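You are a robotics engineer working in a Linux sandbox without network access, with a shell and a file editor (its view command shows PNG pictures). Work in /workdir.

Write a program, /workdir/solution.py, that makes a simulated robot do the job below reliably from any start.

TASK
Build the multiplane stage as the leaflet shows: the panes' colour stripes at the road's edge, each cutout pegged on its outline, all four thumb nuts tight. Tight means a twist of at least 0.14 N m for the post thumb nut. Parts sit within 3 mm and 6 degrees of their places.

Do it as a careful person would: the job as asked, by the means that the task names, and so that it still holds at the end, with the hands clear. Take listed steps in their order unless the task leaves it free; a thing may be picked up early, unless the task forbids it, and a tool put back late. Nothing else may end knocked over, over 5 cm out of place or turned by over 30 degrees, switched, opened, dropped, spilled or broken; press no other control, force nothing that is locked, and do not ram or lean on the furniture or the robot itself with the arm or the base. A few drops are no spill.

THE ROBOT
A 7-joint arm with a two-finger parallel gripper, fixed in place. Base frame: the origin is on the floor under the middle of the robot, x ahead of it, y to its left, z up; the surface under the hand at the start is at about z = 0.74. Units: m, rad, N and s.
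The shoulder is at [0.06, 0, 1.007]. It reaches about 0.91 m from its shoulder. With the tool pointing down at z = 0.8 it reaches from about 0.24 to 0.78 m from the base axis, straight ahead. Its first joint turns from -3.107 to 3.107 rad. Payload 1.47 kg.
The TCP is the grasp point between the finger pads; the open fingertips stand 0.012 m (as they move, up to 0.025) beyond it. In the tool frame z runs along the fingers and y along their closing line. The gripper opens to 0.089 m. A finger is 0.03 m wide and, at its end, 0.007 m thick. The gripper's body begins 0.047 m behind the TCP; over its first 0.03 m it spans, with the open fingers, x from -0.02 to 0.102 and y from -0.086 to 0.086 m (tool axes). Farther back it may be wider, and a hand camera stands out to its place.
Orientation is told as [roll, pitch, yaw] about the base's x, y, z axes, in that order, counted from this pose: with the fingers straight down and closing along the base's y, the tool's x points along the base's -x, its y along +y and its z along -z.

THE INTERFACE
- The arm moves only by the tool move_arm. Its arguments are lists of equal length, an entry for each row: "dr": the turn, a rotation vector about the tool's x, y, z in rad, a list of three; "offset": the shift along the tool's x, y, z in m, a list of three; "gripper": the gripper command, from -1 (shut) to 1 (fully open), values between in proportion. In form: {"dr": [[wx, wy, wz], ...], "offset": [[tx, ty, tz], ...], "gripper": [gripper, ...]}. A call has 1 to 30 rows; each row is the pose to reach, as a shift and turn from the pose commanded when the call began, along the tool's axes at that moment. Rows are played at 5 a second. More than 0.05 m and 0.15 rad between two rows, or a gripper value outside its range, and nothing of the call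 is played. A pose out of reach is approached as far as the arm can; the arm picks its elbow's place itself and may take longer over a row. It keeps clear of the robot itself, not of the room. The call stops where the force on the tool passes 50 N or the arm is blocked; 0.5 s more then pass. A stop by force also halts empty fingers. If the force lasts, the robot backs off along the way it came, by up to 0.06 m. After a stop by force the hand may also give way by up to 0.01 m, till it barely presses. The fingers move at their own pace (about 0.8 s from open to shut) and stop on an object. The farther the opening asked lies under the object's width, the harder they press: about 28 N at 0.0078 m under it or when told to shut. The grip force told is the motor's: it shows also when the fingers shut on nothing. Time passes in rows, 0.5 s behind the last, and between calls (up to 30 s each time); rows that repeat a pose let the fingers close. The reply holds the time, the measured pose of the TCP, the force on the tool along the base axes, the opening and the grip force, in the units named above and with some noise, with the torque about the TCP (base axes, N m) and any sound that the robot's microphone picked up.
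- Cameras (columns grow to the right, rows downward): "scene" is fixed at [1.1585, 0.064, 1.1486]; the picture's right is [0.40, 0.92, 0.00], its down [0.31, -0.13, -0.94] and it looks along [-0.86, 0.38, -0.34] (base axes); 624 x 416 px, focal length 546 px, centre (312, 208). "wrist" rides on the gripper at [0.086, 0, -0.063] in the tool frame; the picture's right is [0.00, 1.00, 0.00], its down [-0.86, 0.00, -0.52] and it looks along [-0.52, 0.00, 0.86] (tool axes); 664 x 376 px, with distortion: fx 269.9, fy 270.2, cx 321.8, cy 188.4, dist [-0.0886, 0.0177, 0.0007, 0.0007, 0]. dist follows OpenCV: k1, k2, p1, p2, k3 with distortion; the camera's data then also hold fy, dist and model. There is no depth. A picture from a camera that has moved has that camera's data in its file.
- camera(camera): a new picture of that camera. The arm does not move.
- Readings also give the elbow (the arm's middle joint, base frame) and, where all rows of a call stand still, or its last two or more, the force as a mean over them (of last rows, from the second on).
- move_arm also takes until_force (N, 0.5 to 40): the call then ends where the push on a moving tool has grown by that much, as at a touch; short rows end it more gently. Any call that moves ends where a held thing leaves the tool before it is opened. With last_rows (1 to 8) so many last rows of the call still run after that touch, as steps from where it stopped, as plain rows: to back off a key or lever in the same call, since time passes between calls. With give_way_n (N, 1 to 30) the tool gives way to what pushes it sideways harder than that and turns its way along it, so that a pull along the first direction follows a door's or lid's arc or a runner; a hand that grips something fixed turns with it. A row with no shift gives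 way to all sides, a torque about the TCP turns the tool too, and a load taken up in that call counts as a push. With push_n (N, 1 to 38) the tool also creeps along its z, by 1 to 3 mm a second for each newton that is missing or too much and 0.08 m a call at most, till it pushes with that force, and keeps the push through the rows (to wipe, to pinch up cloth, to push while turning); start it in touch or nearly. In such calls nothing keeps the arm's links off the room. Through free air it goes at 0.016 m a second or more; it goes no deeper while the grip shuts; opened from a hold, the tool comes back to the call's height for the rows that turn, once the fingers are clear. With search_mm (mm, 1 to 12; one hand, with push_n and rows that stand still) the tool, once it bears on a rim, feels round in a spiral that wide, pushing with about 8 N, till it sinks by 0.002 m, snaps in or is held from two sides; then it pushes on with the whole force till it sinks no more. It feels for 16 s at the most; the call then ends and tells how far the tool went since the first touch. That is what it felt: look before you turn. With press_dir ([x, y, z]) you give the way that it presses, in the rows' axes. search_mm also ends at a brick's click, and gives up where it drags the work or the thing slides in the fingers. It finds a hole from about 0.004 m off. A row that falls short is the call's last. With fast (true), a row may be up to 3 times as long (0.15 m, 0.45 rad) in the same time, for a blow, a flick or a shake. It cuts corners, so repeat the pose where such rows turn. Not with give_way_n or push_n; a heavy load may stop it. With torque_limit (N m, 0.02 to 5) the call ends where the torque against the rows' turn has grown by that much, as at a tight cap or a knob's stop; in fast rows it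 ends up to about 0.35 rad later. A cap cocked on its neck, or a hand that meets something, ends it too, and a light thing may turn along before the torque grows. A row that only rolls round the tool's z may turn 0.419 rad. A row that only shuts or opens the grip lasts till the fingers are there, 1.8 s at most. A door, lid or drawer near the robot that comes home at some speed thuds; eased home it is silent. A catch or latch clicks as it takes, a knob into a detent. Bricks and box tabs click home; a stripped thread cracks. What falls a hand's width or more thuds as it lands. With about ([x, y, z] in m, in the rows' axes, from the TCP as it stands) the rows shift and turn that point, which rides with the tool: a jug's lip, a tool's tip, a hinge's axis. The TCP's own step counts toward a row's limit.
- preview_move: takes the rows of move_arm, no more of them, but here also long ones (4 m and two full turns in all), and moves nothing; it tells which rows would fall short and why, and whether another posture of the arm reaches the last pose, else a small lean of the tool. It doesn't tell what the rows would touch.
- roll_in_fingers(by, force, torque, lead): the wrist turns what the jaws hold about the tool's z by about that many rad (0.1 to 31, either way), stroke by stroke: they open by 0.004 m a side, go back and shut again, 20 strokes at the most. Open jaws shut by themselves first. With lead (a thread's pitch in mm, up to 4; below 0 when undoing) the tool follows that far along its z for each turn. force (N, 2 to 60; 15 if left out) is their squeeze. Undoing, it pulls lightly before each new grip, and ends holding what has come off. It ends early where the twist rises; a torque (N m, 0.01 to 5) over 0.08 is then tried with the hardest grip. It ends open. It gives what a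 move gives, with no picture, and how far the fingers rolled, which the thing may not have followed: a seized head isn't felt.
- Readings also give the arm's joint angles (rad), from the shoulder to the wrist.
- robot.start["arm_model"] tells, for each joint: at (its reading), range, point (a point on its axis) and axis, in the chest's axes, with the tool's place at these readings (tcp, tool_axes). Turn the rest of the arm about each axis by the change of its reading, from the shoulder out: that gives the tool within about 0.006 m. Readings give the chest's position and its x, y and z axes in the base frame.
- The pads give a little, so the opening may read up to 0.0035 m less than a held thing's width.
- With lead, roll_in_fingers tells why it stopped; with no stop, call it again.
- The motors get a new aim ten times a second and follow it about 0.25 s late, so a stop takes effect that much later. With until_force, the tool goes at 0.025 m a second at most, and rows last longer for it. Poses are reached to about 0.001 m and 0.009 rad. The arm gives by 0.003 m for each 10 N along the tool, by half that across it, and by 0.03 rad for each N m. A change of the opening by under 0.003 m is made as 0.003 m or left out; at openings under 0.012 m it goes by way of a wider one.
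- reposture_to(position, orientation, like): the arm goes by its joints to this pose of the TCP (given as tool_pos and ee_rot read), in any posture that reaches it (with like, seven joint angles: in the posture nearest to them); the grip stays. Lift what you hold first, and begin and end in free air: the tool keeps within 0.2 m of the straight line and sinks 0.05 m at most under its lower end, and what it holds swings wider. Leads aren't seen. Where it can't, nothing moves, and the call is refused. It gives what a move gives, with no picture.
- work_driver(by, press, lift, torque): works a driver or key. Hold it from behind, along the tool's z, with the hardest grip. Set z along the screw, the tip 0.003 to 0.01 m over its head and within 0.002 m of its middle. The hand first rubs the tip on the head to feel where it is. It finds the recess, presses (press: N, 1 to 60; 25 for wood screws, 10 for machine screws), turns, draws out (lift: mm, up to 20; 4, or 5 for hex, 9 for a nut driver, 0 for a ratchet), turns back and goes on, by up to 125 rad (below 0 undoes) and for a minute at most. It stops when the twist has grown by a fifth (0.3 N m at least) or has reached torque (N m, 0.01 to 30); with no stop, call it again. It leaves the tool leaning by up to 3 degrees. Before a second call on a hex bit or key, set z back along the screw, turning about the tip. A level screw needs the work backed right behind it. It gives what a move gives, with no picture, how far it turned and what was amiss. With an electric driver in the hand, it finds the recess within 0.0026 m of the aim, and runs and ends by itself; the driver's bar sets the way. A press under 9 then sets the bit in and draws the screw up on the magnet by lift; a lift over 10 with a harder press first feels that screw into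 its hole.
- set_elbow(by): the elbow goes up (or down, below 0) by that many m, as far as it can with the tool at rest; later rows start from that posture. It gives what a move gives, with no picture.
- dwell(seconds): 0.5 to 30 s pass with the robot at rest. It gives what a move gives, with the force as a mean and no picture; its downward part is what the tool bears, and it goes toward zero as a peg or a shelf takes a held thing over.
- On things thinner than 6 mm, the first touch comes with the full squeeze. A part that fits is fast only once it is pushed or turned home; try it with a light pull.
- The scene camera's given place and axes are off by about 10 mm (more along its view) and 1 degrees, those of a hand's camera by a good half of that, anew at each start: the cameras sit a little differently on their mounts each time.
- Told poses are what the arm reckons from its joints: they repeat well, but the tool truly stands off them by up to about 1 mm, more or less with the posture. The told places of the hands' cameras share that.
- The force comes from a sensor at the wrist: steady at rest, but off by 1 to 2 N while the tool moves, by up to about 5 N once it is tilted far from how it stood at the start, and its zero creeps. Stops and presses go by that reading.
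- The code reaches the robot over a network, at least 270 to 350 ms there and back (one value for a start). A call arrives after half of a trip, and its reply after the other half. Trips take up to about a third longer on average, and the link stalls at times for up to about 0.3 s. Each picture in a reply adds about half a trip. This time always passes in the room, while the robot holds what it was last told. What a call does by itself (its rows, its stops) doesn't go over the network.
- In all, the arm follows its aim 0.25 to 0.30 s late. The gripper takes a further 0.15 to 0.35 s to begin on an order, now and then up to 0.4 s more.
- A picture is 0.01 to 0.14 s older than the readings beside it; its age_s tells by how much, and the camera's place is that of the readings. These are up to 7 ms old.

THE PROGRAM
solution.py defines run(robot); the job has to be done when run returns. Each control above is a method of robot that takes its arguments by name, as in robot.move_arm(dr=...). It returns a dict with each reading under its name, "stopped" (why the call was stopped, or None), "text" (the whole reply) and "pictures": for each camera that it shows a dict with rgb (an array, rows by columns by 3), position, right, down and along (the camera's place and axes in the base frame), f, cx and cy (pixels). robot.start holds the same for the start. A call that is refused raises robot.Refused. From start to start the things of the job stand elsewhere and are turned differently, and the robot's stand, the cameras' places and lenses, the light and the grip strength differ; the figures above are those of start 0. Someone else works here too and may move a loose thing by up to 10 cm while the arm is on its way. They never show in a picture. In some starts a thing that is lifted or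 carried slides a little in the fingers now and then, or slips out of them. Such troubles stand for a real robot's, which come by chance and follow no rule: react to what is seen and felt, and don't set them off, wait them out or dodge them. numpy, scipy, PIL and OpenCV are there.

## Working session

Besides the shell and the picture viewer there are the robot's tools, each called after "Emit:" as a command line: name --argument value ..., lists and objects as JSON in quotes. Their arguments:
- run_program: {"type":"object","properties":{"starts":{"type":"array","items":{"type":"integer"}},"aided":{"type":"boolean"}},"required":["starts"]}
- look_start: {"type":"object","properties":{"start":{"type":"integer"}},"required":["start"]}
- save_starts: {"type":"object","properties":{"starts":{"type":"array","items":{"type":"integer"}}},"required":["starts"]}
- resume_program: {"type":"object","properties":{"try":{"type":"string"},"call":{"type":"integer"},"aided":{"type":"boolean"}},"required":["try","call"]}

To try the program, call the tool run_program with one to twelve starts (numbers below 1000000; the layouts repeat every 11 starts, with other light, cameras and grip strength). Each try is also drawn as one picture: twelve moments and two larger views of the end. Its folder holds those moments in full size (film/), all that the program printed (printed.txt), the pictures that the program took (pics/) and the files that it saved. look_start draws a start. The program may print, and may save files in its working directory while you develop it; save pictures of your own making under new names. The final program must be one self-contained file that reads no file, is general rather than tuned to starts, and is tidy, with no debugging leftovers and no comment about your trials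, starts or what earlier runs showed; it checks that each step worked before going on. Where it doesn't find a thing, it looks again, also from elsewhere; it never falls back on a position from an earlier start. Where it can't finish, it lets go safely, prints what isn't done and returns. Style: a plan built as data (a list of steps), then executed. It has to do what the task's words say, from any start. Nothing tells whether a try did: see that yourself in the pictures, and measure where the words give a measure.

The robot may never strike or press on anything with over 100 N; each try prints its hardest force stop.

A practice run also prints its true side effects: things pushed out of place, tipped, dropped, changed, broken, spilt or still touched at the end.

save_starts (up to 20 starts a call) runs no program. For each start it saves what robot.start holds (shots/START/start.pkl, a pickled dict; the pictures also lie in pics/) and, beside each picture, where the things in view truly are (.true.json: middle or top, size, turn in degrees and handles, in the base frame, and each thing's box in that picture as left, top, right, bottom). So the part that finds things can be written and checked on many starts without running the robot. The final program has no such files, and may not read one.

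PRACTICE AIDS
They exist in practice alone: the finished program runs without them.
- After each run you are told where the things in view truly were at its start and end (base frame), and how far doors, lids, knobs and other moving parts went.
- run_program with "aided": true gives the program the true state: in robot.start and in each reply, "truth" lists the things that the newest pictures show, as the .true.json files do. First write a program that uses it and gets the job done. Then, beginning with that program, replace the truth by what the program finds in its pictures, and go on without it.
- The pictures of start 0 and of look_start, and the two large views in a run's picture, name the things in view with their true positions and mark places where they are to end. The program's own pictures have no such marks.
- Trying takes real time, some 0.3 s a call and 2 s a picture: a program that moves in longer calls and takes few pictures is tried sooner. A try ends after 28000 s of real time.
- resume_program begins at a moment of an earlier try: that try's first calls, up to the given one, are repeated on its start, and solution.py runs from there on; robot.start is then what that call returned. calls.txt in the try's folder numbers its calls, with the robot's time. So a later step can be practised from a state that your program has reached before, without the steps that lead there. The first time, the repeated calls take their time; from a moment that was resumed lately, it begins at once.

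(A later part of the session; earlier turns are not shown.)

```bash
cd /workdir; cat src/30_arm* src/40_world*
```

```text
# ---------------------------------------------------------------- the arm

FINGERS_DOWN = np.diag([-1.0, 1.0, -1.0])
MOUNT = pose((0.086, 0, -0.063), [[0, -0.8558, -0.5173], [1, 0, 0], [0, -0.5173, 0.8558]])
SHOULDER = np.array([0.06, 0.0, 1.007])
UPPER_ARM, FOREARM, FOREARM_DROOP, WRIST_OFFSET, HAND_LENGTH = 0.2976, 0.3511, 12.8 * DEG, 0.076, 0.2467
FULL_OPENING, FINGER_WIDTH = 0.089, 0.030
# A finger's thickness between two distances from its tip, and the corners of the gripper's parts, in mm.
FINGER_PROFILE = np.array([(7, 0, 5), (10, 5, 10), (14, 10, 24), (18, 24, 36), (22, 36, 45), (28, 45, 52),
                           (40, 52, 59), (53, 59, 110)]) * MM
BODY_BOXES = np.array([((-22, -53, -80), (22, 53, -46)), ((-32, -53, -100), (32, 53, -62)),
                       ((-58, -20, -125), (0, 20, -80)), ((-42, -53, -290), (42, 53, -100)),
                       ((66, -20, -100), (112, 20, -50)), ((30, -8, -145), (95, 8, -75))]) * MM
FELL_SHORT = "the arm fell short"


class Trouble(Exception):
    """A step did not come off."""


class Rethink(Trouble):
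    """A step has to be planned anew, though nothing has been touched."""


def tool_axes(yaw, lean=0.0, roll=0.0):
    """Fingers down at this yaw, leaning towards the camera's side, and rolled towards one finger."""
    return Rotation.from_euler("yxz", (lean, roll, yaw)).as_matrix() @ FINGERS_DOWN


def tool_yaw(T):
    return yaw_of(T[:3, :3] @ FINGERS_DOWN)


def bearing(point):
    return np.arctan2(point[1] - SHOULDER[1], point[0] - SHOULDER[0])


def tip_reach(opening):
    """How far the fingertips stand beyond the TCP."""
    return np.sqrt(0.056 ** 2 - ((opening - 0.017) / 2) ** 2) - 0.0313


def wrist_pose(T):
    """The reach to spare for a tool pose, and about where the last joint then stands."""
    flange = T[:3, 3] - HAND_LENGTH * T[:3, 2] - SHOULDER
    outward = unit(flange - (flange @ T[:3, 2]) * T[:3, 2])
    spare = UPPER_ARM + FOREARM - np.linalg.norm(flange - WRIST_OFFSET * outward)
    return spare, np.arctan2(-outward @ T[:3, 1], outward @ T[:3, 0])


def wrist_swing(T):
    """About how far the forearm has to roll for a tool pose, with the elbow up."""
    flange = T[:3, 3] - HAND_LENGTH * T[:3, 2] - SHOULDER
    wrist = flange - WRIST_OFFSET * unit(flange - (flange @ T[:3, 2]) * T[:3, 2])
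    span, ahead = np.linalg.norm(wrist), unit(wrist * (1, 1, 0))
    pitch = (np.arcsin(wrist[2] / span) - FOREARM_DROOP
             - np.arccos(np.clip((span ** 2 + FOREARM ** 2 - UPPER_ARM ** 2) / (2 * span * FOREARM), -1, 1)))
    return abs(np.arctan2(T[:3, 2] @ np.cross(UP, ahead), T[:3, 2] @ (np.sin(pitch) * ahead - np.cos(pitch) * UP)))


def can_reach(T, spare=0.004, twist=2.5):
    left, angle = wrist_pose(T)
    return left >= spare and abs(angle) <= twist


def drawn_in(T, spare=0.006):
    """The pose, shifted towards the robot as far as is needed to reach it."""
    for _ in range(4):
        missing = spare - wrist_pose(T)[0]
        if missing > 0:
            towards = unit((T[:3, 3] - HAND_LENGTH * T[:3, 2] - SHOULDER) * (1, 1, 0))
            T = nudged(T, -missing * towards)
    return T


def unwound_yaw(T):
    """The tool's yaw, counted so that it changes evenly within the range of the last joint."""
    middle = bearing(T[:3, 3] - HAND_LENGTH * T[:3, 2]) - np.pi
    return middle + wrap(tool_yaw(T) - middle)


def finger_boxes(opening):
    """The fingers as boxes in the tool's frame."""
    thickness, start, end = FINGER_PROFILE.T
    tip, inner, half = tip_reach(opening), np.full(len(start), opening / 2), np.full(len(start), FINGER_WIDTH / 2)
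    outer = np.minimum(inner + thickness, 0.087)
    return np.vstack([np.stack([np.c_[-half, low, tip - end], np.c_[half, high, tip - start]], 1)
                      for low, high in ((inner, outer), (-outer, -inner))])


def hand_boxes(opening):
    return np.vstack([finger_boxes(opening), BODY_BOXES])


def upward(T):
    """The way up within the plane of the pads."""
    return unit(UP - T[2, 1] * T[:3, 1])


def lowest(T, boxes):
    """The height of the lowest corner of boxes that ride with the pose."""
    return T[2, 3] + (boxes * T[2, :3]).min(1).sum(1).min()


def overlook(point, yaw, lean, distance):
    """A tool pose whose camera sees the point from this far, clear of the fingers."""
    for yaw, lean in [(yaw, lean)] + [(bearing(point) - np.pi, more * DEG) for more in (20, 30, 40, 50)]:
        axes = tool_axes(yaw, lean)
        T = pose(point - axes @ apply(MOUNT, distance * unit((0, -0.17, 1))), axes)
        if can_reach(T, spare=-0.03):
            break
    return drawn_in(T)


def between(A, B, pivot=(0, 0, 0), step=0.04, turn=0.13):
    """Tool poses from A to B. The pivot, a point that rides with the tool, goes straight."""
    yaw_a, yaw_b = unwound_yaw(A), unwound_yaw(B)
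    lean_a, lean_b = (flat(0, 0, 0, -yaw)[:3, :3] @ T[:3, :3] for yaw, T in ((yaw_a, A), (yaw_b, B)))
    tilt, start, end = rotvec(lean_a.T @ lean_b), apply(A, pivot), apply(B, pivot)
    angle = np.hypot(yaw_b - yaw_a, np.linalg.norm(tilt))
    count = int(max(1, np.ceil((np.linalg.norm(end - start) + angle * np.linalg.norm(pivot)) / step),
                    np.ceil(angle / turn)))
    poses = []
    for share in np.arange(1, count) / count:
        axes = flat(0, 0, 0, yaw_a + share * (yaw_b - yaw_a))[:3, :3] @ lean_a @ pose(turn=share * tilt)[:3, :3]
        poses.append(pose(start + share * (end - start) - axes @ pivot, axes))
    return poses + [B]


class Arm:
    """Moves by poses in the base frame, and keeps track of the pose last commanded."""

    def __init__(self, robot):
        self.robot, self.reading = robot, robot.start
        self.eye, self.gain, self.bias = np.eye(4), 1.0, np.zeros(6)
        self.width = FULL_OPENING
        self.first_view = self.look()
        self.aim = self.T

    @property
    def told(self):
        return pose(self.reading["tool_pos"], Rotation.from_euler("xyz", self.reading["ee_rot"]).as_matrix() @ FINGERS_DOWN)

    @property
    def T(self):
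        return nudged(self.told, self.bias[:3], self.bias[3:])

    @property
    def opening(self):
        return self.reading["opening"]

    def view_of(self, picture):
        view = View(picture, self.eye)
        view.image, view.tool = view.image * self.gain, view.told @ inv(MOUNT)
        self.bias = difference(view.tool, self.told)
        return view.hidden_by(view.tool, np.vstack([finger_boxes(self.opening + MM), BODY_BOXES[:1]]))

    def look(self):
        return self.view_of(self.robot.camera(camera="wrist")["pictures"]["wrist"])

    def adopt(self, reply):
        """Takes over the reply of a call that moved the tool by itself."""
        self.reading = reply
        self.aim = self.T
        return reply

    def play(self, poses, **options):
        """One call that plays the poses as rows."""
        rows = [inv(self.aim) @ T for T in poses]
        grip = float(np.clip(2 * self.width / FULL_OPENING - 1, -1, 1))
        self.reading = self.robot.move_arm(dr=[rotvec(row).tolist() for row in rows],
                                           offset=[row[:3, 3].tolist() for row in rows],
                                           gripper=[grip] * len(rows), **options)
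        start, self.aim = self.aim, poses[-1]
        way = self.aim[:3, 3] - start[:3, 3]
        if self.reading["stopped"]:
            self.aim = nudged(start, unit(way) * (unit(way) @ (self.T[:3, 3] - start[:3, 3])))
        error = difference(self.T, self.aim)
        if np.linalg.norm(error[:3]) > 4 * MM or np.linalg.norm(error[3:]) > 0.025:
            log("off aim", error * 1000, self.reading["text"][-420:-120])
            self.aim = self.T
            return self.reading["stopped"] or (FELL_SHORT if "out of reach" in self.reading["text"] else None)
        if not options and np.linalg.norm(way) > 0.03:
            self.aim = nudged(self.aim, 0.2 * error[:3], 0.2 * error[3:])
        return self.reading["stopped"]

    def follow(self, poses, **options):
        """Goes through closely spaced poses; returns why it was stopped, or None."""
        while poses:
            poses = between(self.aim, poses[0], step=0.049, turn=0.148) + poses[1:]
            stop = self.play(poses[:24], **options)
            if stop:
                return stop
            poses = poses[24:]
        return None

    def unwind(self):
        """Rolls the hand till its last joint stands in the middle of its range."""
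        angle = self.reading["joint angles"][6]
        count = int(abs(angle) / 0.3) + 1
        self.play([self.aim @ flat(0, 0, 0, -angle * k / count) for k in range(1, count + 1)])

    def straighten(self):
        """Brings the elbow back over the line to the hand if it has drifted aside. The hand has to be in free air."""
        q, T = self.reading["joint angles"], self.T
        heading = bearing(T[:3, 3] - HAND_LENGTH * T[:3, 2])
        if max(abs(q[0] - heading), abs(q[2])) > 0.7:
            like = [float(angle) for angle in (heading, q[1] * np.cos(q[2]), 0, q[3], 0, q[5], wrist_pose(T)[1])]
            self.move(drawn_in(raised(self.aim, 0.03)))
            try:
                self.adopt(self.robot.reposture_to(position=self.reading["tool_pos"], orientation=self.reading["ee_rot"], like=like))
            except self.robot.Refused:
                self.adopt(self.robot.set_elbow(by=0.2))
            log("straightened", q, self.reading["joint angles"], self.reading["stopped"])

    def move(self, *goals, pivot=(0, 0, 0), step=0.04, **options):
        """Goes through the goals in straight lines, drawing in what lies out of reach between them."""
        poses = [self.aim]
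        for goal in goals:
            leg = between(poses[-1], goal, pivot, step)
            for T in [drawn_in(T, 0.002) for T in leg[:-1]] + [goal]:
                poses += between(poses[-1], T, step=0.049, turn=0.148)
        return self.follow(poses[1:], **options)

    def slide(self, shift, force, step):
        """Shifts the tool slowly; tells whether it met something on the way."""
        count = int(np.ceil(np.linalg.norm(shift) / step))
        poses = [nudged(self.aim, np.asarray(shift) * k / count) for k in range(1, count + 1)]
        return self.follow(poses, until_force=force) is not None

    def set_opening(self, width):
        self.width = width
        self.follow([self.aim] * 2)

    def wait(self):
        self.reading = self.robot.dwell(seconds=0.5)

    def settle(self, goal, points, tolerance=0.45 * MM, tries=6):
        """Brings the points, which ride with the tool, sideways onto their places for the goal pose.
        The joints stick over short ways, so each correction is run up to from above."""
        for _ in range(tries):
            error = np.linalg.norm((apply(self.T, points) - apply(goal, points))[:, :2], axis=1).max()
            if error < tolerance and abs(self.T[2, 3] - goal[2, 3]) < 1.5 * MM:
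                break
            miss, offset = difference(goal, self.T), difference(self.aim, self.T)
            aim = nudged(self.aim, miss[:3] - 0.4 * offset[:3], miss[3:] - 0.4 * offset[3:])
            self.move(nudged(aim, (0, 0, 3 * MM), (0, 0, 0.012)), aim)
        return error


# ---------------------------------------------------------------- what stands where

STAGE_Z = MAT_Z + PLATE_THICKNESS * MM
BLOCK_HEIGHT = 8 * MM
LEAFLET_FOOT, LEAFLET_LEAN = 0.115, 62 * DEG
ROOM, LEAST_ROOM = 6 * MM, 1.5 * MM


class Part:
    """A part of the kit. `seat` is its place on the stage once it is built in."""

    def __init__(self, shape, T, seat=None):
        self.shape, self.T, self.seat, self.pegs_known = shape, T, seat, not shape.hides_pegs

    @property
    def points(self):
        return apply(self.T, self.shape.body)


class World:
    """The stage, the parts and the ground, as they were last seen, and where which grips have failed."""

    def __init__(self, stage):
        self.stage, self.parts, self.failures = stage, [], []
        self.ground, self.mat = np.zeros((0, 3)), None

    @property
    def built(self):
        return [part for part in self.parts if part.seat is not None]

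    @property
    def loose(self):
        return [part for part in self.parts if part.seat is None]

    @property
    def missing(self):
        return Counter(SHAPES[step.part] for step in PLAN) - Counter(part.shape for part in self.parts)

    @property
    def clear_height(self):
        """The height at which the hand and its load pass over everything."""
        return max([STAGE_Z + POST_HEIGHT * MM] + [apply(part.T, part.shape.hull)[:, 2].max() for part in self.loose]) + 0.03

    def besides(self, part):
        return [other for other in self.parts if other is not part]

    def move_stage(self, stage):
        self.stage = stage
        for part in self.built:
            part.T = stage @ part.seat

    def chart_ground(self, search):
        """Maps the table, the mat, and the wooden blocks on which panes and cutouts wait."""
        chart = search.chart(MAT_Z)
        green = ndimage.binary_opening(chart.layer("mat") > 100, iterations=3)
        labels = ndimage.label(green)[0]
        cells = np.argwhere(green & (np.bincount(labels.ravel())[labels] > 800))[:, ::-1]
        if len(cells) < 5000:
            raise Trouble("the mat was not found")
        outline = np.rint(cv2.boxPoints(cv2.minAreaRect(cells.astype(np.float32)))).astype(np.int32)
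        mat = cv2.fillConvexPoly(np.zeros(green.shape, np.uint8), outline, 1) > 0
        xy = chart.points[..., :2]
        solid = [part.points[:, :2] for part in self.parts if part.shape.kind != "pane"]
        covered = cKDTree(np.vstack(solid + [apply(self.stage, SHAPES["base"].body)[:, :2]])).query(xy)[0] < 5 * MM
        wood = search.chart(MAT_Z + BLOCK_HEIGHT).layer("wood") > 80
        blocks = ndimage.binary_opening(wood & ndimage.binary_erosion(mat, iterations=4) & ~covered, np.ones((2, 2)))
        self.ground = np.dstack([xy, np.where(mat, MAT_Z, TABLE_Z) + blocks * BLOCK_HEIGHT]).reshape(-1, 3)
        self.mat = cKDTree(xy[ndimage.binary_erosion(mat, iterations=2)])

    def on_mat(self, points):
        return self.mat.query(points[:, :2], distance_upper_bound=CELL)[0] < CELL

    def block(self, T, shape):
        """Notes that something stands where the shape would lie at this pose."""
        self.ground = np.vstack([self.ground, apply(raised(T, 0.01), shape.body)])

    def grounds(self, shape, anywhere):
        """The heights of what a loose part is likely to lie on, or may lie on at all."""
        grounds = [MAT_Z + BLOCK_HEIGHT] if shape.kind == "pane" else [MAT_Z + MM, TABLE_Z + MM]
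        if anywhere:
            grounds += [MAT_Z + 0.013, MAT_Z + 0.03] + sorted({part.T[2, 3].round(2) for part in self.built})[-3:]
            grounds += [self.stage[2, 3] + POST_HEIGHT * MM] * (shape.kind != "cutout")
        return grounds

    def could_lie(self, shape, T, others):
        """Whether a part could lie at this pose among the others: not sunk, not afloat, and not in the leaflet."""
        points = apply(T, shape.body)
        height = (points[:, 2] - np.where(self.on_mat(points), MAT_Z, TABLE_Z)).min()
        if height < -6 * MM or self.intrusion(T, shape.bounds) > 5 * MM or overlaps(shape, T, others):
            return False
        if height < BLOCK_HEIGHT + 5 * MM:
            return True
        things = np.vstack([apply(self.stage, SHAPES["base"].body)] + [part.points for part in others])
        return gap_to(T, shape.bounds + [[-3 * MM], [3 * MM]], things) < ROOM

    def is_perched(self, part):
        """Whether a part lies on the stage's base or on another part."""
        points = part.points
        under = np.vstack([apply(self.stage, SHAPES["base"].body)] + [other.points for other in self.besides(part)])
        under = under[under[:, 2] < points[:, 2].mean()]
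        return np.mean(cKDTree(under[:, :2]).query(points[:, :2])[0] < 2.5 * MM) > 0.1

    def after(self, steps):
        """The world as it will be when these steps are done."""
        world, names = copy.copy(self), [step.part for step in steps]
        world.parts = self.built + [part for part in self.loose
                                    if names.count(part.shape.name) < sum(other.shape is part.shape for other in self.loose)]
        for step in steps:
            world.parts.append(Part(SHAPES[step.part], self.stage @ seat_of(step), seat_of(step)))
        return world

    def intrusion(self, T, boxes=BODY_BOXES):
        """How far boxes that ride with the pose reach into the room where the leaflet may lean."""
        wall = self.stage @ pose((0, LEAFLET_FOOT, 0), (LEAFLET_LEAN, 0, 0))
        return max(0.0, -lowest(inv(wall) @ T, boxes))

    def obstacles(self, near, without=None):
        """Points on all that stands about a place."""
        points = [self.ground[np.abs(self.ground[:, :2] - near[:2]).max(1) < 0.15],
                  apply(self.stage, SHAPES["base"].body)] + [part.points for part in self.besides(without)]
        points = np.vstack(points)
        return points[np.linalg.norm(points[:, :2] - near[:2], axis=1) < 0.36]


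def gap_to(T, boxes, points):
    """How near boxes that ride with the pose come to the points, up to ROOM."""
    local = apply(inv(T), points[points[:, 2] > lowest(T, boxes) - ROOM])
    local = local[((local > boxes[:, 0].min(0) - ROOM) & (local < boxes[:, 1].max(0) + ROOM)).all(1), None]
    outside = np.maximum(boxes[:, 0] - local, local - boxes[:, 1])
    return np.linalg.norm(np.maximum(outside, 0), axis=2).min(initial=ROOM)


def hand_gap(poses, opening, points, under):
    """How near the hand comes to the points at any of the poses. What stays so far under the fingers doesn't count for them."""
    fingers, gap = finger_boxes(opening), ROOM
    for T in poses:
        gap = min(gap, gap_to(T, fingers, points[points[:, 2] > lowest(T, fingers) - under]), gap_to(T, BODY_BOXES, points))
        if gap == 0:
            break
    return gap
```

```bash
cd /workdir; cat src/50_grips*
```

```text
# ---------------------------------------------------------------- choosing grips

RELEASE_GAP, STANDOFF, DEEPEST_DROP = 7 * MM, 0.04, 7 * MM
EASY, UNDER_WAY, DISC_TIP, STEEPEST = 5.0, 0.1, 21 * DEG, 66.5 * DEG
Way = namedtuple("Way", "grasp flip lean depth gap shift skew roll level", defaults=[0, 0, False])


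class Grip:
    """A way to take a part that lies face up at T. `tool` is the tool's pose for it, `opening` that
    of the fingers on their way in, and `holds` are the poses that the part may then have in the
    tool: skewed fingers turn it into line as they shut."""

    way_in = lift = UP

    def __init__(self, way, T):
        grasp, lean, roll = way.grasp, way.lean, way.roll
        self.way, self.width = way, grasp.width
        self.opening = grasp.width / np.cos(way.skew) + 0.034 * abs(np.tan(way.skew)) + way.depth * abs(np.sin(roll)) + way.gap
        from_corner = min(FINGER_WIDTH / 2, 0.3 * way.depth / max(abs(np.sin(lean)), 1e-6))
        contact = np.array([np.sign(lean) * (from_corner - FINGER_WIDTH / 2) + way.shift, 0, tip_reach(grasp.width)])
        sunk = (way.depth - (from_corner + np.sign(lean) * way.shift) * abs(np.sin(lean))
                - (grasp.width / 2 + 7 * MM) * abs(np.sin(roll)))
        frame = flat(*(apply(T, grasp.point) - apply(flat(0, 0, 0, yaw_of(T)), grasp.point)), yaw_of(T)) if way.level else T
        yaw = grasp.angle + (way.flip - 0.5) * np.pi
        self.tool, *aligned = (frame @ pose(grasp.point - sunk * UP - axes @ contact, axes) for axes in (
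            tool_axes(yaw + way.skew, lean, roll), tool_axes(yaw, lean, roll), tool_axes(yaw, lean)))
        self.holds = [inv(tool) @ T for tool in aligned[:2 if roll else 1]]

    def lying(self, part, hold):
        """How the part is to be set down on the plane z = 0. A cutout stays tipped as it is, and a
        disc is tipped so that it falls over its pegs and shows their line."""
        shape = part.shape
        if shape.hides_pegs:
            line = 0 if part.pegs_known else np.arctan2(hold[1, 1], hold[1, 0])
            return shape.lying(slanted([DISC_TIP / DEG], [line / DEG - 90])[0])
        return shape.lying(-part.T[2, :3] if shape.kind == "cutout" else -UP)


class TurningGrip(Grip):
    """A way to take a part by a handle, however it lies, so as to set it down nearer to face up."""

    def __init__(self, way, T):
        handle = way.grasp
        closing = T[:3, :3] @ handle.axis * (1 - 2 * way.flip)
        axes = tool_axes(np.arctan2(-closing[0], closing[1]), way.lean, np.arcsin(closing[2]))
        self.way, self.width, self.opening = way, handle.width, handle.width + way.gap
        self.tool = pose(apply(T, handle.point) - axes @ (way.shift, 0, tip_reach(handle.width) - way.depth), axes)
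        self.holds = [inv(self.tool) @ T]

    def best_rest(self, shape, T, hold):
        """The cheapest (cost, direction that points down, drop) with which to let go of what was taken from T."""
        costs, downs = map(np.array, zip(*shape.rests, (10, -T[2, :3])))
        in_tool = downs @ hold[:3, :3].T
        hand = (hand_boxes(self.width + RELEASE_GAP) * in_tool[:, None, None]).max(2).sum(2).max(1)
        drops = np.maximum(hand + 1.7 * MM - (in_tool @ apply(hold, shape.hull).T).max(1), 0)
        leans = np.arccos(np.clip(in_tool[:, 2], -1, 1))
        costs = costs + drops / (2.5 * MM) + (leans / (50 * DEG)) ** 2 + 50 * ((drops > DEEPEST_DROP) | (leans > STEEPEST))
        return costs.min(), downs[costs.argmin()], drops[costs.argmin()]

    def lying(self, part, hold):
        _, down, drop = self.best_rest(part.shape, part.T, hold)
        return raised(part.shape.lying(down), drop)


def grip_for(way, T):
    return (TurningGrip if isinstance(way.grasp, Handle) else Grip)(way, T)


@cache
def ways_to_grip(shape, fetching):
    """The ways to grip a shape that lies face up, as (cost, way). A part that is only fetched to a
    better place may be taken more steeply and askew."""
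    leans = {"riser": [0, 10, 20, 30], "pane": [0, 10, 20], "cutout": [0, 10, 20, 30, 40], "nut": [0, 5, 8, 11]}[shape.kind]
    lean_cost = 1 / 2 if shape.kind == "nut" and not fetching else 1 / 12
    depths = {1.0: 0, 0.68: 3.0 if shape.kind == "pane" else 1.5}
    shifts, skews, rolls, levels = [0], [0], [0], [False]
    if fetching:
        leans = [0, 10, 20, 30, 40, 47, 54, 60]
        if shape.kind == "nut":
            depths, shifts = {1.4: 0, 1.0: 0.3}, [0, 8, -8]
        elif shape.kind == "pane":
            skews = [0, 10, -10, 20, -20]
        elif shape.kind == "riser":
            depths, skews, rolls = {1.2: 0, 1.0: 0.5}, [0, 15, -15, 30, -30, 45, -45], [0, 10, -10, 20, -20]
        else:
            depths, levels = {2.0: 0.5, 1.6: 0.5, 1.3: 0.5, 1.0: 0, 0.72: 1.5}, [False, True]
    ways = []
    for grasp, flip, lean, depth, gap, shift, skew, roll, level in itertools.product(
            shape.grasps, (0, 1), leans + [-lean for lean in leans[1:5]], depths, (12, 7), shifts, skews, rolls, levels):
        cost = (grasp.cost / (3 if fetching else 1) + abs(lean) * lean_cost + (lean / 40) ** 2 + 0.2 * (lean < 0) + depths[depth]
                + 0.1 * (gap < 12) + abs(shift) / 8 + abs(skew) * shape.radius / 0.9 + abs(roll) / 3 + level * (1 + 3 * (depth < 1.2)))
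        ways.append((cost, Way(grasp, flip, lean * DEG, grasp.depth * depth, gap * MM, shift * MM, skew * DEG, roll * DEG, level)))
    return ways


def ways_to_turn(shape, T):
    """The ways to grip a shape at T by its handles, as (cost, way). Steep fingers touch it with a corner of their pads."""
    ways = []
    for handle in shape.handles:
        slope = abs(T[2, :3] @ handle.axis)
        for flip, lean, depth, shift in itertools.product((0, 1), (0, 15, 30, 40, 50, 58, 65, -15, -28, -37), (14, 9, 5, 3),
                                                          (0, 6, -6, 10, -10, 12.5, -12.5)) if slope < 0.67 else []:
            grip = TurningGrip(Way(handle, flip, lean * DEG, depth * MM, 12 * MM, shift * MM), T)
            if lowest(grip.tool, finger_boxes(grip.width)) > TABLE_Z:
                cost = handle.cost + 2 * slope + (lean / 50) ** 2 + 4.5 / depth + (shift / 11) ** 2 + grip.best_rest(shape, T, grip.holds[0])[0]
                ways += [(cost, grip.way), (cost + 0.1, grip.way._replace(gap=7 * MM))] * int(cost < 50)
    return ways


class Site:
    """The surroundings of a place, with what it costs to work there. Plans keep the whole of
    their margins; work under way may use up most of them."""

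    def __init__(self, world, part, T, margin=1.0):
        self.world, self.part, self.shape, self.T, self.margin, self.known = world, part, part.shape, T, margin, {}

    @cached_property
    def others(self):
        return self.world.obstacles(self.T[:3, 3], self.part)

    @cached_property
    def everything(self):
        return np.vstack([self.others, apply(self.T, self.shape.body)])

    @cached_property
    def overhead(self):
        return self.others[self.others[:, 2] > apply(self.T, self.shape.hull)[:, 2].max() + 8 * MM]

    def gap(self, poses, opening, points):
        return hand_gap(poses, opening, points, 1.2 * MM * self.margin)

    def crowding(self, gap):
        return np.inf if gap < LEAST_ROOM * self.margin else 4 * (1 - gap / ROOM) ** 2 + (1 - gap / ROOM)

    def strain(self, tool):
        """The cost of a tool pose near the end of the arm's range, or near the leaflet."""
        spare, twist = wrist_pose(tool)
        if spare < 3 * MM * self.margin or abs(twist) > 2.85 - 0.3 * self.margin or -tool[2, 2] < np.cos(STEEPEST) - 0.1 * (1 - self.margin):
            return np.inf
        swing = 2.5 * np.clip(wrist_swing(tool) - 1.2, 0, 1) if spare > 0.06 else 0
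        return max(0, 1 - spare / 0.015) + max(0, abs(twist) - 2.0) + 0.05 * abs(twist) + swing + 200 * self.world.intrusion(tool)

    def taking(self, grip):
        """The cost of taking the part with a grip; also settles its way in and the direction of its lift."""
        tool, back = grip.tool, -grip.tool[:3, 2]

        def entering(direction):
            return self.crowding(self.gap([nudged(tool, by * direction) for by in (0, 0.01, 0.025, STANDOFF)], grip.opening, self.everything))

        def lifting(direction):
            shifts = [6 * MM * UP + by * direction for by in (0, 0.015, 0.03, 0.05, 0.08)]
            return self.crowding(min(
                self.gap([tool] + [nudged(tool, shift) for shift in shifts], grip.width, self.others),
                self.gap([nudged(tool, STANDOFF * grip.way_in + by * direction) for by in (0.02, 0.045)], grip.opening, self.others),
                *(gap_to(nudged(self.T, shift), self.shape.bounds, self.overhead) for shift in shifts)))

        cost = self.strain(tool)
        if cost == np.inf or self.crowding(self.gap([tool], grip.opening, self.everything)) == np.inf:
            return np.inf
        extra, _, grip.way_in = min((entering(way) + 0.3 * k, k, way) for k, way in enumerate((back, upward(tool))))
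        more, _, grip.lift = min((lifting(way), k, way) for k, way in enumerate((UP, back)))
        return cost + extra + more

    def lowering(self, tool, width, entry):
        """The cost of lowering the tool to a pose from over the entry height, and of opening it there."""
        key = (np.round(tool, 3) + 0.0).tobytes()
            cost = self.strain(tool) + self.strain(raised(tool, entry + 5 * MM))
            if cost < np.inf:
                way_down = [raised(tool, by) for by in (0, 0.008, 0.02, 0.035, 0.055)]
                cost += self.crowding(min(self.gap(way_down, width + RELEASE_GAP, self.others), self.gap([tool], width, self.others)))
            self.known[key] = cost

    def seating(self, hold, width, entry):
        """The cheapest (cost, yaw) at which the part, held at `hold`, goes into its seat here."""
        folds = self.shape.folds or 24
        return min((self.lowering(self.T @ flat(0, 0, 0, yaw) @ inv(hold), width, entry), yaw)
                   for yaw in 2 * np.pi * np.arange(folds) / folds)


def choose_grip(world, part, step=None, T=None, limit=np.inf, seat=None):
    """The cheapest (cost, grip) that takes a part from T to its seat for the step; without a step,
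    one that only fetches or turns it."""
    site, best = Site(world, part, part.T if T is None else T), (limit, None)
    seat = seat or step and Site(world, part, world.stage @ seat_of(step))
    ways = ways_to_grip(part.shape, step is None) if tilt_of(site.T) < FALLEN else []
    if step is None and tilt_of(site.T) > 0.45:
        ways = ways + ways_to_turn(part.shape, site.T)
    if step and part.shape.kind == "nut" and can_reach(raised(seat.T, 0.038) @ pose(turn=FINGERS_DOWN), 3 * MM, np.pi):
        ways = [(cost, way) for cost, way in ways if not way.lean]
    for cost, way in sorted(ways, key=lambda way: way[0]):
        if cost >= best[0]:
            break
        cost += sum(0.7 + 2.5 * (failed.flip == way.flip and abs(failed.lean - way.lean) < 0.2) for place, failed in world.failures
                    if failed.grasp is way.grasp and np.linalg.norm(place - site.T[:3, 3]) < 0.02)
        grip = grip_for(way, site.T)
        cost += site.taking(grip)
        if step and cost < best[0]:
            cost += seat.seating(grip.holds[0], grip.width, entry_of(step))[0]
        if cost < best[0]:
            best = cost, grip
    return best


def resting_places(world, part, lying):
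    """Poses at which a part could be set down for a new grip: a pane on the tips of the posts,
    beside its holes, and other parts on the open mat, with more room if they may fall over."""
    shape = part.shape
    if shape.kind == "pane":
        return [world.stage @ flat(x, 0, POST_HEIGHT * MM + shape.height, yaw) for yaw in (0, np.pi) for x in (-0.012, 0.012)]
    lying, unsteady = nudged(lying, -shape.middle(lying) * (1, 1, 0)), tilt_of(part.T) > FALLEN
    things = [world.ground[world.ground[:, 2] > MAT_Z + MM], apply(world.stage, SHAPES["base"].body)]
    things += [world.ground[world.ground[:, 2] < MAT_Z - MM]] * int(unsteady) + [other.points for other in world.besides(part)]
    things, places = cKDTree(np.vstack(things)[:, :2]), []
    middles = world.mat.data[::11]
    for middle in middles[things.query(middles)[0] > 17 * MM]:
        for turn in np.arange(0, 360 / (shape.folds or 360) if abs(lying[2, 2]) > 0.99 else 360, 45) * DEG:
            T = flat(*middle, MAT_Z, yaw_of(world.stage) + turn) @ lying
            footprint = apply(T, shape.body[::7])
            room = things.query(footprint[:, :2])[0].min()
            if room > 7 * MM and world.on_mat(footprint).all():
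                places.append((np.linalg.norm(middle - world.stage[:2, 3]) - 12 * min(room, 0.045 if unsteady else 0.025), T))
    return [T for _, T in sorted(places, key=lambda place: place[0])]


def landed(shape, T):
    """About how a part comes to lie that is let go at T."""
    if (0.6 if shape.kind == "cutout" else 0.1) < tilt_of(T) < 1.25:
        return flat(*shape.middle(T)[:2], MAT_Z + shape.height, yaw_of(T))
    return resting(shape, T)


def choose_rest(world, part, grip, hold, step, later):
    """Where to set down a part that is held at `hold`, so that in the world `later` it can be taken
    to its seat or, failing that, be turned further."""
    seat, best, passed = Site(later, part, later.stage @ seat_of(step)), (np.inf, None), []
    for T in resting_places(world, part, grip.lying(part, hold)):
        if any(np.linalg.norm(T[:3, 3] - other[:3, 3]) < 0.025 and np.abs(T - other).max() < 0.3 for other in passed):
            continue
        cost, yaw = Site(world, part, T).seating(hold, grip.width, 0)
        if cost < EASY:
            passed.append(T)
            T = T @ flat(0, 0, 0, yaw)
            then = landed(part.shape, T)
            if tilt_of(then) < FALLEN:
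                cost, patience = cost + choose_grip(later, part, step, then, min(best[0], 2 * EASY), seat)[0], 6
            else:
                cost, patience = cost + choose_grip(world, part, None, then, 4 * EASY)[0], 0.25
            best = min(best, (cost, T), key=lambda place: place[0])
            if best[0] < 1 + len(passed) / patience:
                break
    return best[1]
```

```bash
cd /workdir; cat src/60_scout*
```

```text
# ---------------------------------------------------------------- getting about and looking

# Rounds of places on the stage to look at, each with the hand's turn; the later ones only when a part is missing.
SURVEY = [([(0, .03), (-.27, .03), (-.28, -.12), (-.05, -.12), (.17, -.12), (.39, -.12), (.29, .03)], -90),
          ([(.45, 0), (.4, -.2), (.13, -.2), (.1, .02), (-.1, .02), (-.13, -.2), (-.4, -.2), (-.45, 0)], -130)]
WATCHED_MIDDLE, WATCHED_SIZE = flat(0, -0.07, 0), (1.25, 0.6)
# How a load may have slid between the pads: mm along the tool's x and z, and its turn.
SLIDES = [(0, 0, 0), (0, 4, 0), (4, 0, 0), (-4, 0, 0), (0, 0, 0.12), (0, 0, -0.12), (0, 3, 0.3), (0, 3, -0.3)]


class Scout:
    """Takes the hand about over the table, and keeps the world as its camera sees it."""

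    def __init__(self, robot):
        self.arm, self.world = Arm(robot), World(None)
        self.held = self.hold = None

    def headroom(self, T):
        """How far the hand and its load are, at a tool pose, over the height at which they clear everything."""
        low = lowest(T, hand_boxes(self.arm.width))
        return (min(low, lowest(T @ self.hold, self.held.shape.bounds)) if self.held else low) - self.world.clear_height

    def aloft(self, T, direction=UP):
        return drawn_in(nudged(T, direction * max(0, -self.headroom(T)) / max(direction[2], 0.4)))

    def check_load(self, stop=None):
        """Notes it when the load has left the fingers."""
        if self.held and stop:
            self.arm.wait()
        if self.held and self.arm.opening < 3 * MM:
            part, self.held = self.held, None
            self.lose(part, "slipped out of the fingers")

    def lose(self, part, how):
        self.world.parts.remove(part)
        raise Trouble(f"the {part.shape.name} {how}")

    def go(self, *goals, **options):
        stop = self.arm.move(*goals, **options)
        self.check_load(stop)
        if stop:
            raise (Rethink if stop == FELL_SHORT else Trouble)(stop)

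    def rise(self, direction=UP, step=0.025):
        if self.headroom(self.arm.aim) < -3 * MM:
            self.go(self.aloft(self.arm.aim, direction), step=step)

    def travel(self, goal):
        """Goes up, over everything, and down to the goal."""
        self.rise()
        over = self.aloft(goal)
        for last_try in (False, True):
            try:
                self.go(*map(self.aloft, between(self.arm.aim, over, self.hold[:3, 3] if self.held else (0, 0, 0))), step=0.048)
                break
            except Rethink:
                if last_try:
                    raise
            finally:
                self.arm.straighten()
        if np.linalg.norm(difference(self.arm.aim, goal)) > 1.5 * MM:
            self.go(goal, step=0.02)

    def look_from(self, T):
        """A view from this tool pose, or from as near to it as the arm gets."""
        with suppress(Rethink):
            self.travel(T)
        return self.arm.look()

    def look_at(self, point, yaw, distance=0.3, lean=20 * DEG):
        return self.look_from(self.aloft(overlook(point, yaw, lean, distance)))

    def look_closely(self, shape, T, yaw):
        """A slanting view of a shape that may lie at T, from as near as the things about it allow."""
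        point, boxes = shape.middle(T), hand_boxes(self.arm.width) + [[-0.015], [0.015]]
        things = np.vstack([self.world.obstacles(point), apply(raised(T, 0.01), shape.body)])
        for distance in np.arange(0.14 + shape.radius, 0.4, 0.02):
            tool = overlook(point, yaw, -15 * DEG, distance)
            if self.headroom(tool) > 0 or not self.world.intrusion(tool, boxes) and all(
                    gap_to(raised(tool, by), boxes, things) == ROOM for by in (0, 0.03, 0.06)):
                return self.look_from(tool)
        return self.look_at(point, yaw)

    def masked(self, view, parts, without=None):
        """The view without what the load and these parts hide."""
        if self.held and self.held is not without:
            view = view.hidden_by(view.tool @ self.hold, self.held.shape.boxes)
        for part in parts:
            if part is not without and part is not self.held:
                view = view.hidden_by(part.T, part.shape.boxes)
        return view

    def find_stage(self):
        """Finds the stage's base, first where the pictures at hand show it and then all round."""
        base, arm = SHAPES["base"], self.arm
        hints = [place for view in (View(arm.robot.start["pictures"]["scene"]), arm.first_view)
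                 for place in Search([view], flat(*view.on_level(view.centre, STAGE_Z)), (1.2, 1.2)).find(base, STAGE_Z, 1)]
        places = [T[:3, 3] for _, T in sorted(hints, key=lambda place: -place[0])]
        places += [apply(flat(*SHOULDER[:2], STAGE_Z, angle * DEG), (0.55, 0, 0)) for angle in (80, 40, 0, -40, -80, -120, 120)]
        for place in places:
            view = self.look_at(place, bearing(place) - np.pi)
            for score, T in Search([view], flat(*place), (0.8, 0.8)).find(base, STAGE_Z, 1):
                log("stage hint", score, T)
                if score > 0.28:
                    views = [self.look_at(T[:3, 3], bearing(T[:3, 3]) + turn * DEG, 0.23, lean * DEG)
                             for turn, lean in ((90, 20), (135, -10), (225, -10), (270, 20))]
                    if self.calibrate(T, views + [view], (16, 16, 12, 12, 8, 6, 4, 3, 2, 2, 2)):
                        return views
        raise Trouble("the stage's base was not found")

    def calibrate(self, T, views, reaches):
        """Fits the base, and with it the camera's mount; tells whether that worked."""
        fit = fit_edges(SHAPES["base"].edges, T, views, (0.02, 0.02, 3 * MM, 0.001, 0.001, 0.1), reaches,
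                        eye_sigma=[6 * MM] * 3 + [0.012] * 3)
        log("calibrate", fit.score, fit.T, difference(self.arm.eye, np.eye(4)) * 1000)
        if fit.score > DOUBTFUL:
            self.world.move_stage(fit.T)
        else:
            self.arm.eye[:] = np.eye(4)
        return fit.score > DOUBTFUL

    def look_round(self, places, turn):
        stage = self.world.stage
        return [self.look_at(apply(stage, (x, y, 0)), yaw_of(stage) + turn * DEG) for x, y in places]

    def first_survey(self):
        """Finds the stage, sets the camera's mount and brightness right, and finds the parts."""
        self.arm.unwind()
        close_views = self.find_stage()
        views = self.look_round(*SURVEY[0])
        if not self.calibrate(self.world.stage, close_views + views, (4, 3, 2, 2, 2)):
            raise Trouble("the stage's base was lost from sight")
        chart = Chart(views, self.world.stage @ flat(0, -0.065, MAT_Z - STAGE_Z), (0.66, 0.27))
        self.arm.gain = float(sum(PALETTE["mat"][0]) / np.median(chart.colours[chart.shown], axis=0).sum())
        for view in views:
            view.image = view.image * self.arm.gain
        self.find_parts(views, tidy=True)

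    def survey(self):
        """Finds the stage again, sees which loose parts still lie where they did, and finds the others."""
        views = self.look_round(*SURVEY[0])
        self.relocate_stage(views)
        for part in self.world.loose:
            near = [self.masked(view, self.world.parts, part) for view in best_views(views, part.T[:3, 3], 3)]
            fit = sighting(part.shape, part.T, near, (2 * MM, 2 * MM, MM, 0.03, 0.03, 0.04), (4, 3, 2, 2))
            if fit.merit > DOUBTFUL or fit.score > CLEAR:
                part.T = resting(part.shape, fit.T)
            elif fit.count > 10:
                log("gone", part.shape.name, fit.merit, fit.score)
                self.world.parts.remove(part)
        self.find_parts(views, tidy=False)

    def find_parts(self, views, tidy):
        """Picks the missing parts out of the views, and looks from elsewhere for those that aren't in them."""
        world = self.world
        for places, turn in [([], 0)] + SURVEY[1:]:
            views = views + self.look_round(places, turn)
            search = Search([self.masked(view, world.built) for view in views], world.stage @ WATCHED_MIDDLE, WATCHED_SIZE)
            world.chart_ground(search)
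            for shape in sorted(world.missing, key=lambda shape: -shape.radius):
                self.hunt(search, shape, tidy and not places)
            if not world.missing:
                break
        log("missing", [shape.name for shape in world.missing])
        world.chart_ground(search)

    def hunt(self, search, shape, tidy):
        """Adds the missing parts of a shape to the world. On a tidy table they lie face up, and a
        clear fit is enough; otherwise each likely place is looked at closely."""
        world, tried = self.world, []
        for fit in candidates(search, shape, shape.face_up if tidy else shape.downs, world.grounds(shape, not tidy),
                              lambda T: world.could_lie(shape, T, world.parts) and not overlaps(shape, T, [part for part, _ in tried])):
            log("found", shape.name, fit.merit, inv(world.stage) @ fit.T)
            seen = fit if tidy and fit.merit > CLEAR - 0.08 else self.inspect(shape, fit.T)
            if seen and (seen is fit or seen.merit > CLEAR):
                world.parts.append(Part(shape, resting(shape, seen.T)))
            else:
                tried.append((Part(shape, fit.T), seen))
            if not world.missing[shape] or len(tried) == 3:
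                break
        for seen in sorted((seen for _, seen in tried if seen), key=lambda seen: -seen.merit):
            if world.missing[shape] and not overlaps(shape, seen.T, world.parts):
                world.parts.append(Part(shape, resting(shape, seen.T)))

    def inspect(self, shape, guess, without=None):
        """Looks from three sides at a part that may lie any way up about the guess; returns its fit, or None."""
        world, middle, others = self.world, shape.middle(guess), self.world.besides(without)
        yaws = sorted(bearing(middle) - np.array([60, 180, 300]) * DEG, reverse=wrist_pose(self.arm.aim)[1] < 0)
        views = [self.masked(self.look_closely(shape, guess, yaw), others) for yaw in yaws]
        search = Search(views, flat(*middle), [2 * shape.radius + 0.13] * 2)
        fit = scrutinise(search, shape, guess, world.grounds(shape, True), lambda T: world.could_lie(shape, T, others))
        log("INSPECT", shape.name, *([fit.merit, fit.score, marks_seen(shape, fit.T, views), inv(world.stage) @ fit.T] if fit else []))
        return fit if fit and fit.merit > DOUBTFUL else None

    def fit_stage(self, T, views, sigma, reaches):
        """Fits the base near T, through what is built on it."""
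        built = [Part(part.shape, T @ part.seat) for part in self.world.built]
        return fit_edges(SHAPES["base"].edges, T, [self.masked(view, built) for view in views],
                         (sigma, sigma, 0.3 * MM, 0.001, 0.001, 5 * sigma), reaches)

    def follow_stage(self, view):
        """Takes up a small shift of the stage."""
        stage = self.world.stage
        fit = self.fit_stage(stage, [view], 1.5 * MM, (4, 3, 2, 2))
        log("stage", fit.score, fit.count, difference(fit.T, stage) * 1000)
        if fit.score < 0.3:
            raise Trouble("the stage isn't where it was")
        self.world.move_stage(fit.T)

    def relocate_stage(self, views):
        """Finds the stage again, wherever it may have been pushed."""
        stage = self.world.stage
        guesses = [stage] + [T for _, T in Search(views, stage, (0.55, 0.55)).find(SHAPES["base"], stage[2, 3], 3)]
        views = best_views(views, stage[:3, 3], 4)
        fits = [self.fit_stage(self.fit_stage(T, views, 8 * MM, (8, 6, 4, 3)).T, views, 2 * MM, (3, 2, 2)) for T in guesses]
        fit = max(fits, key=lambda fit: fit.score)
        log("relocate", [round(fit.score, 2) for fit in fits], difference(fit.T, stage) * 1000)
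        if fit.score < 0.3:
            raise Trouble("the stage was lost from sight")
        self.world.move_stage(fit.T)

    def refit(self, part, views):
        """Fits a loose part in close views. It has to lie about where it was thought to, in the newest too."""
        shape, views = part.shape, [self.masked(view, self.world.parts, part) for view in views]
        fit = sighting(shape, part.T, views, (3 * MM, 3 * MM, 1.5 * MM, 0.04, 0.04, 0.05))
        if fit.count < 10:
            return
        if fit.merit < CLEAR:
            log("refit first", fit.merit, fit.score)
            loose = examine(shape, part.T, views, 12)
            fit = loose if loose.merit > fit.merit + 0.15 else fit
        newest = fit_edges(shape.edges, fit.T, views[-1:], (0.5 * MM,) * 3 + (0.005,) * 3, (2, 2))
        log("refit", shape.name, fit.merit, fit.score, newest.score, difference(fit.T, part.T) * 1000, "tilt", tilt_of(fit.T) / DEG)
        if fit.merit < DOUBTFUL and fit.score < 0.45 or newest.count > 10 and newest.score < 0.28:
            self.lose(part, "isn't where it was")
        part.T = resting(shape, fit.T)

    def refit_hold(self, view, holds):
        """Fits the load in the fingers, which may have slid there from one of the holds. The hand's
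        shadow spoils the colours, so only the edges count."""
        def best(holds, sigma, reaches):
            fits = [fit_edges(self.held.shape.edges, view.tool @ hold, [view], sigma, reaches, axes=view.tool[:3, :3]) for hold in holds]
            return max(fits, key=lambda fit: fit.score * min(1, fit.count / 15))

        fit = best(holds, (0.8 * MM, 0.6 * MM, 0.8 * MM, 0.012, 0.02, 0.012), (5, 4, 3, 2, 2))
        pads = flat(0, 0, tip_reach(self.arm.opening) - 4 * MM)
        slides = [pads @ pose((x * MM, 0, z * MM), (0, turn, 0)) @ inv(pads) @ holds[0] for x, z, turn in SLIDES]
        slid = best(slides[:1 if fit.score > 0.7 else None], (4 * MM, 1.5 * MM, 4 * MM, 0.04, 0.15, 0.04), (10, 8, 6, 4, 3, 2, 2))
        log("hold", fit.score, difference(inv(view.tool) @ fit.T, holds[0]) * 1000, "slid", slid.score, difference(inv(view.tool) @ slid.T, holds[0]) * 1000)
        fit = slid if slid.score > fit.score + 0.12 else fit
        self.hold = inv(view.tool) @ fit.T if fit.score > 0.2 else holds[0]
```

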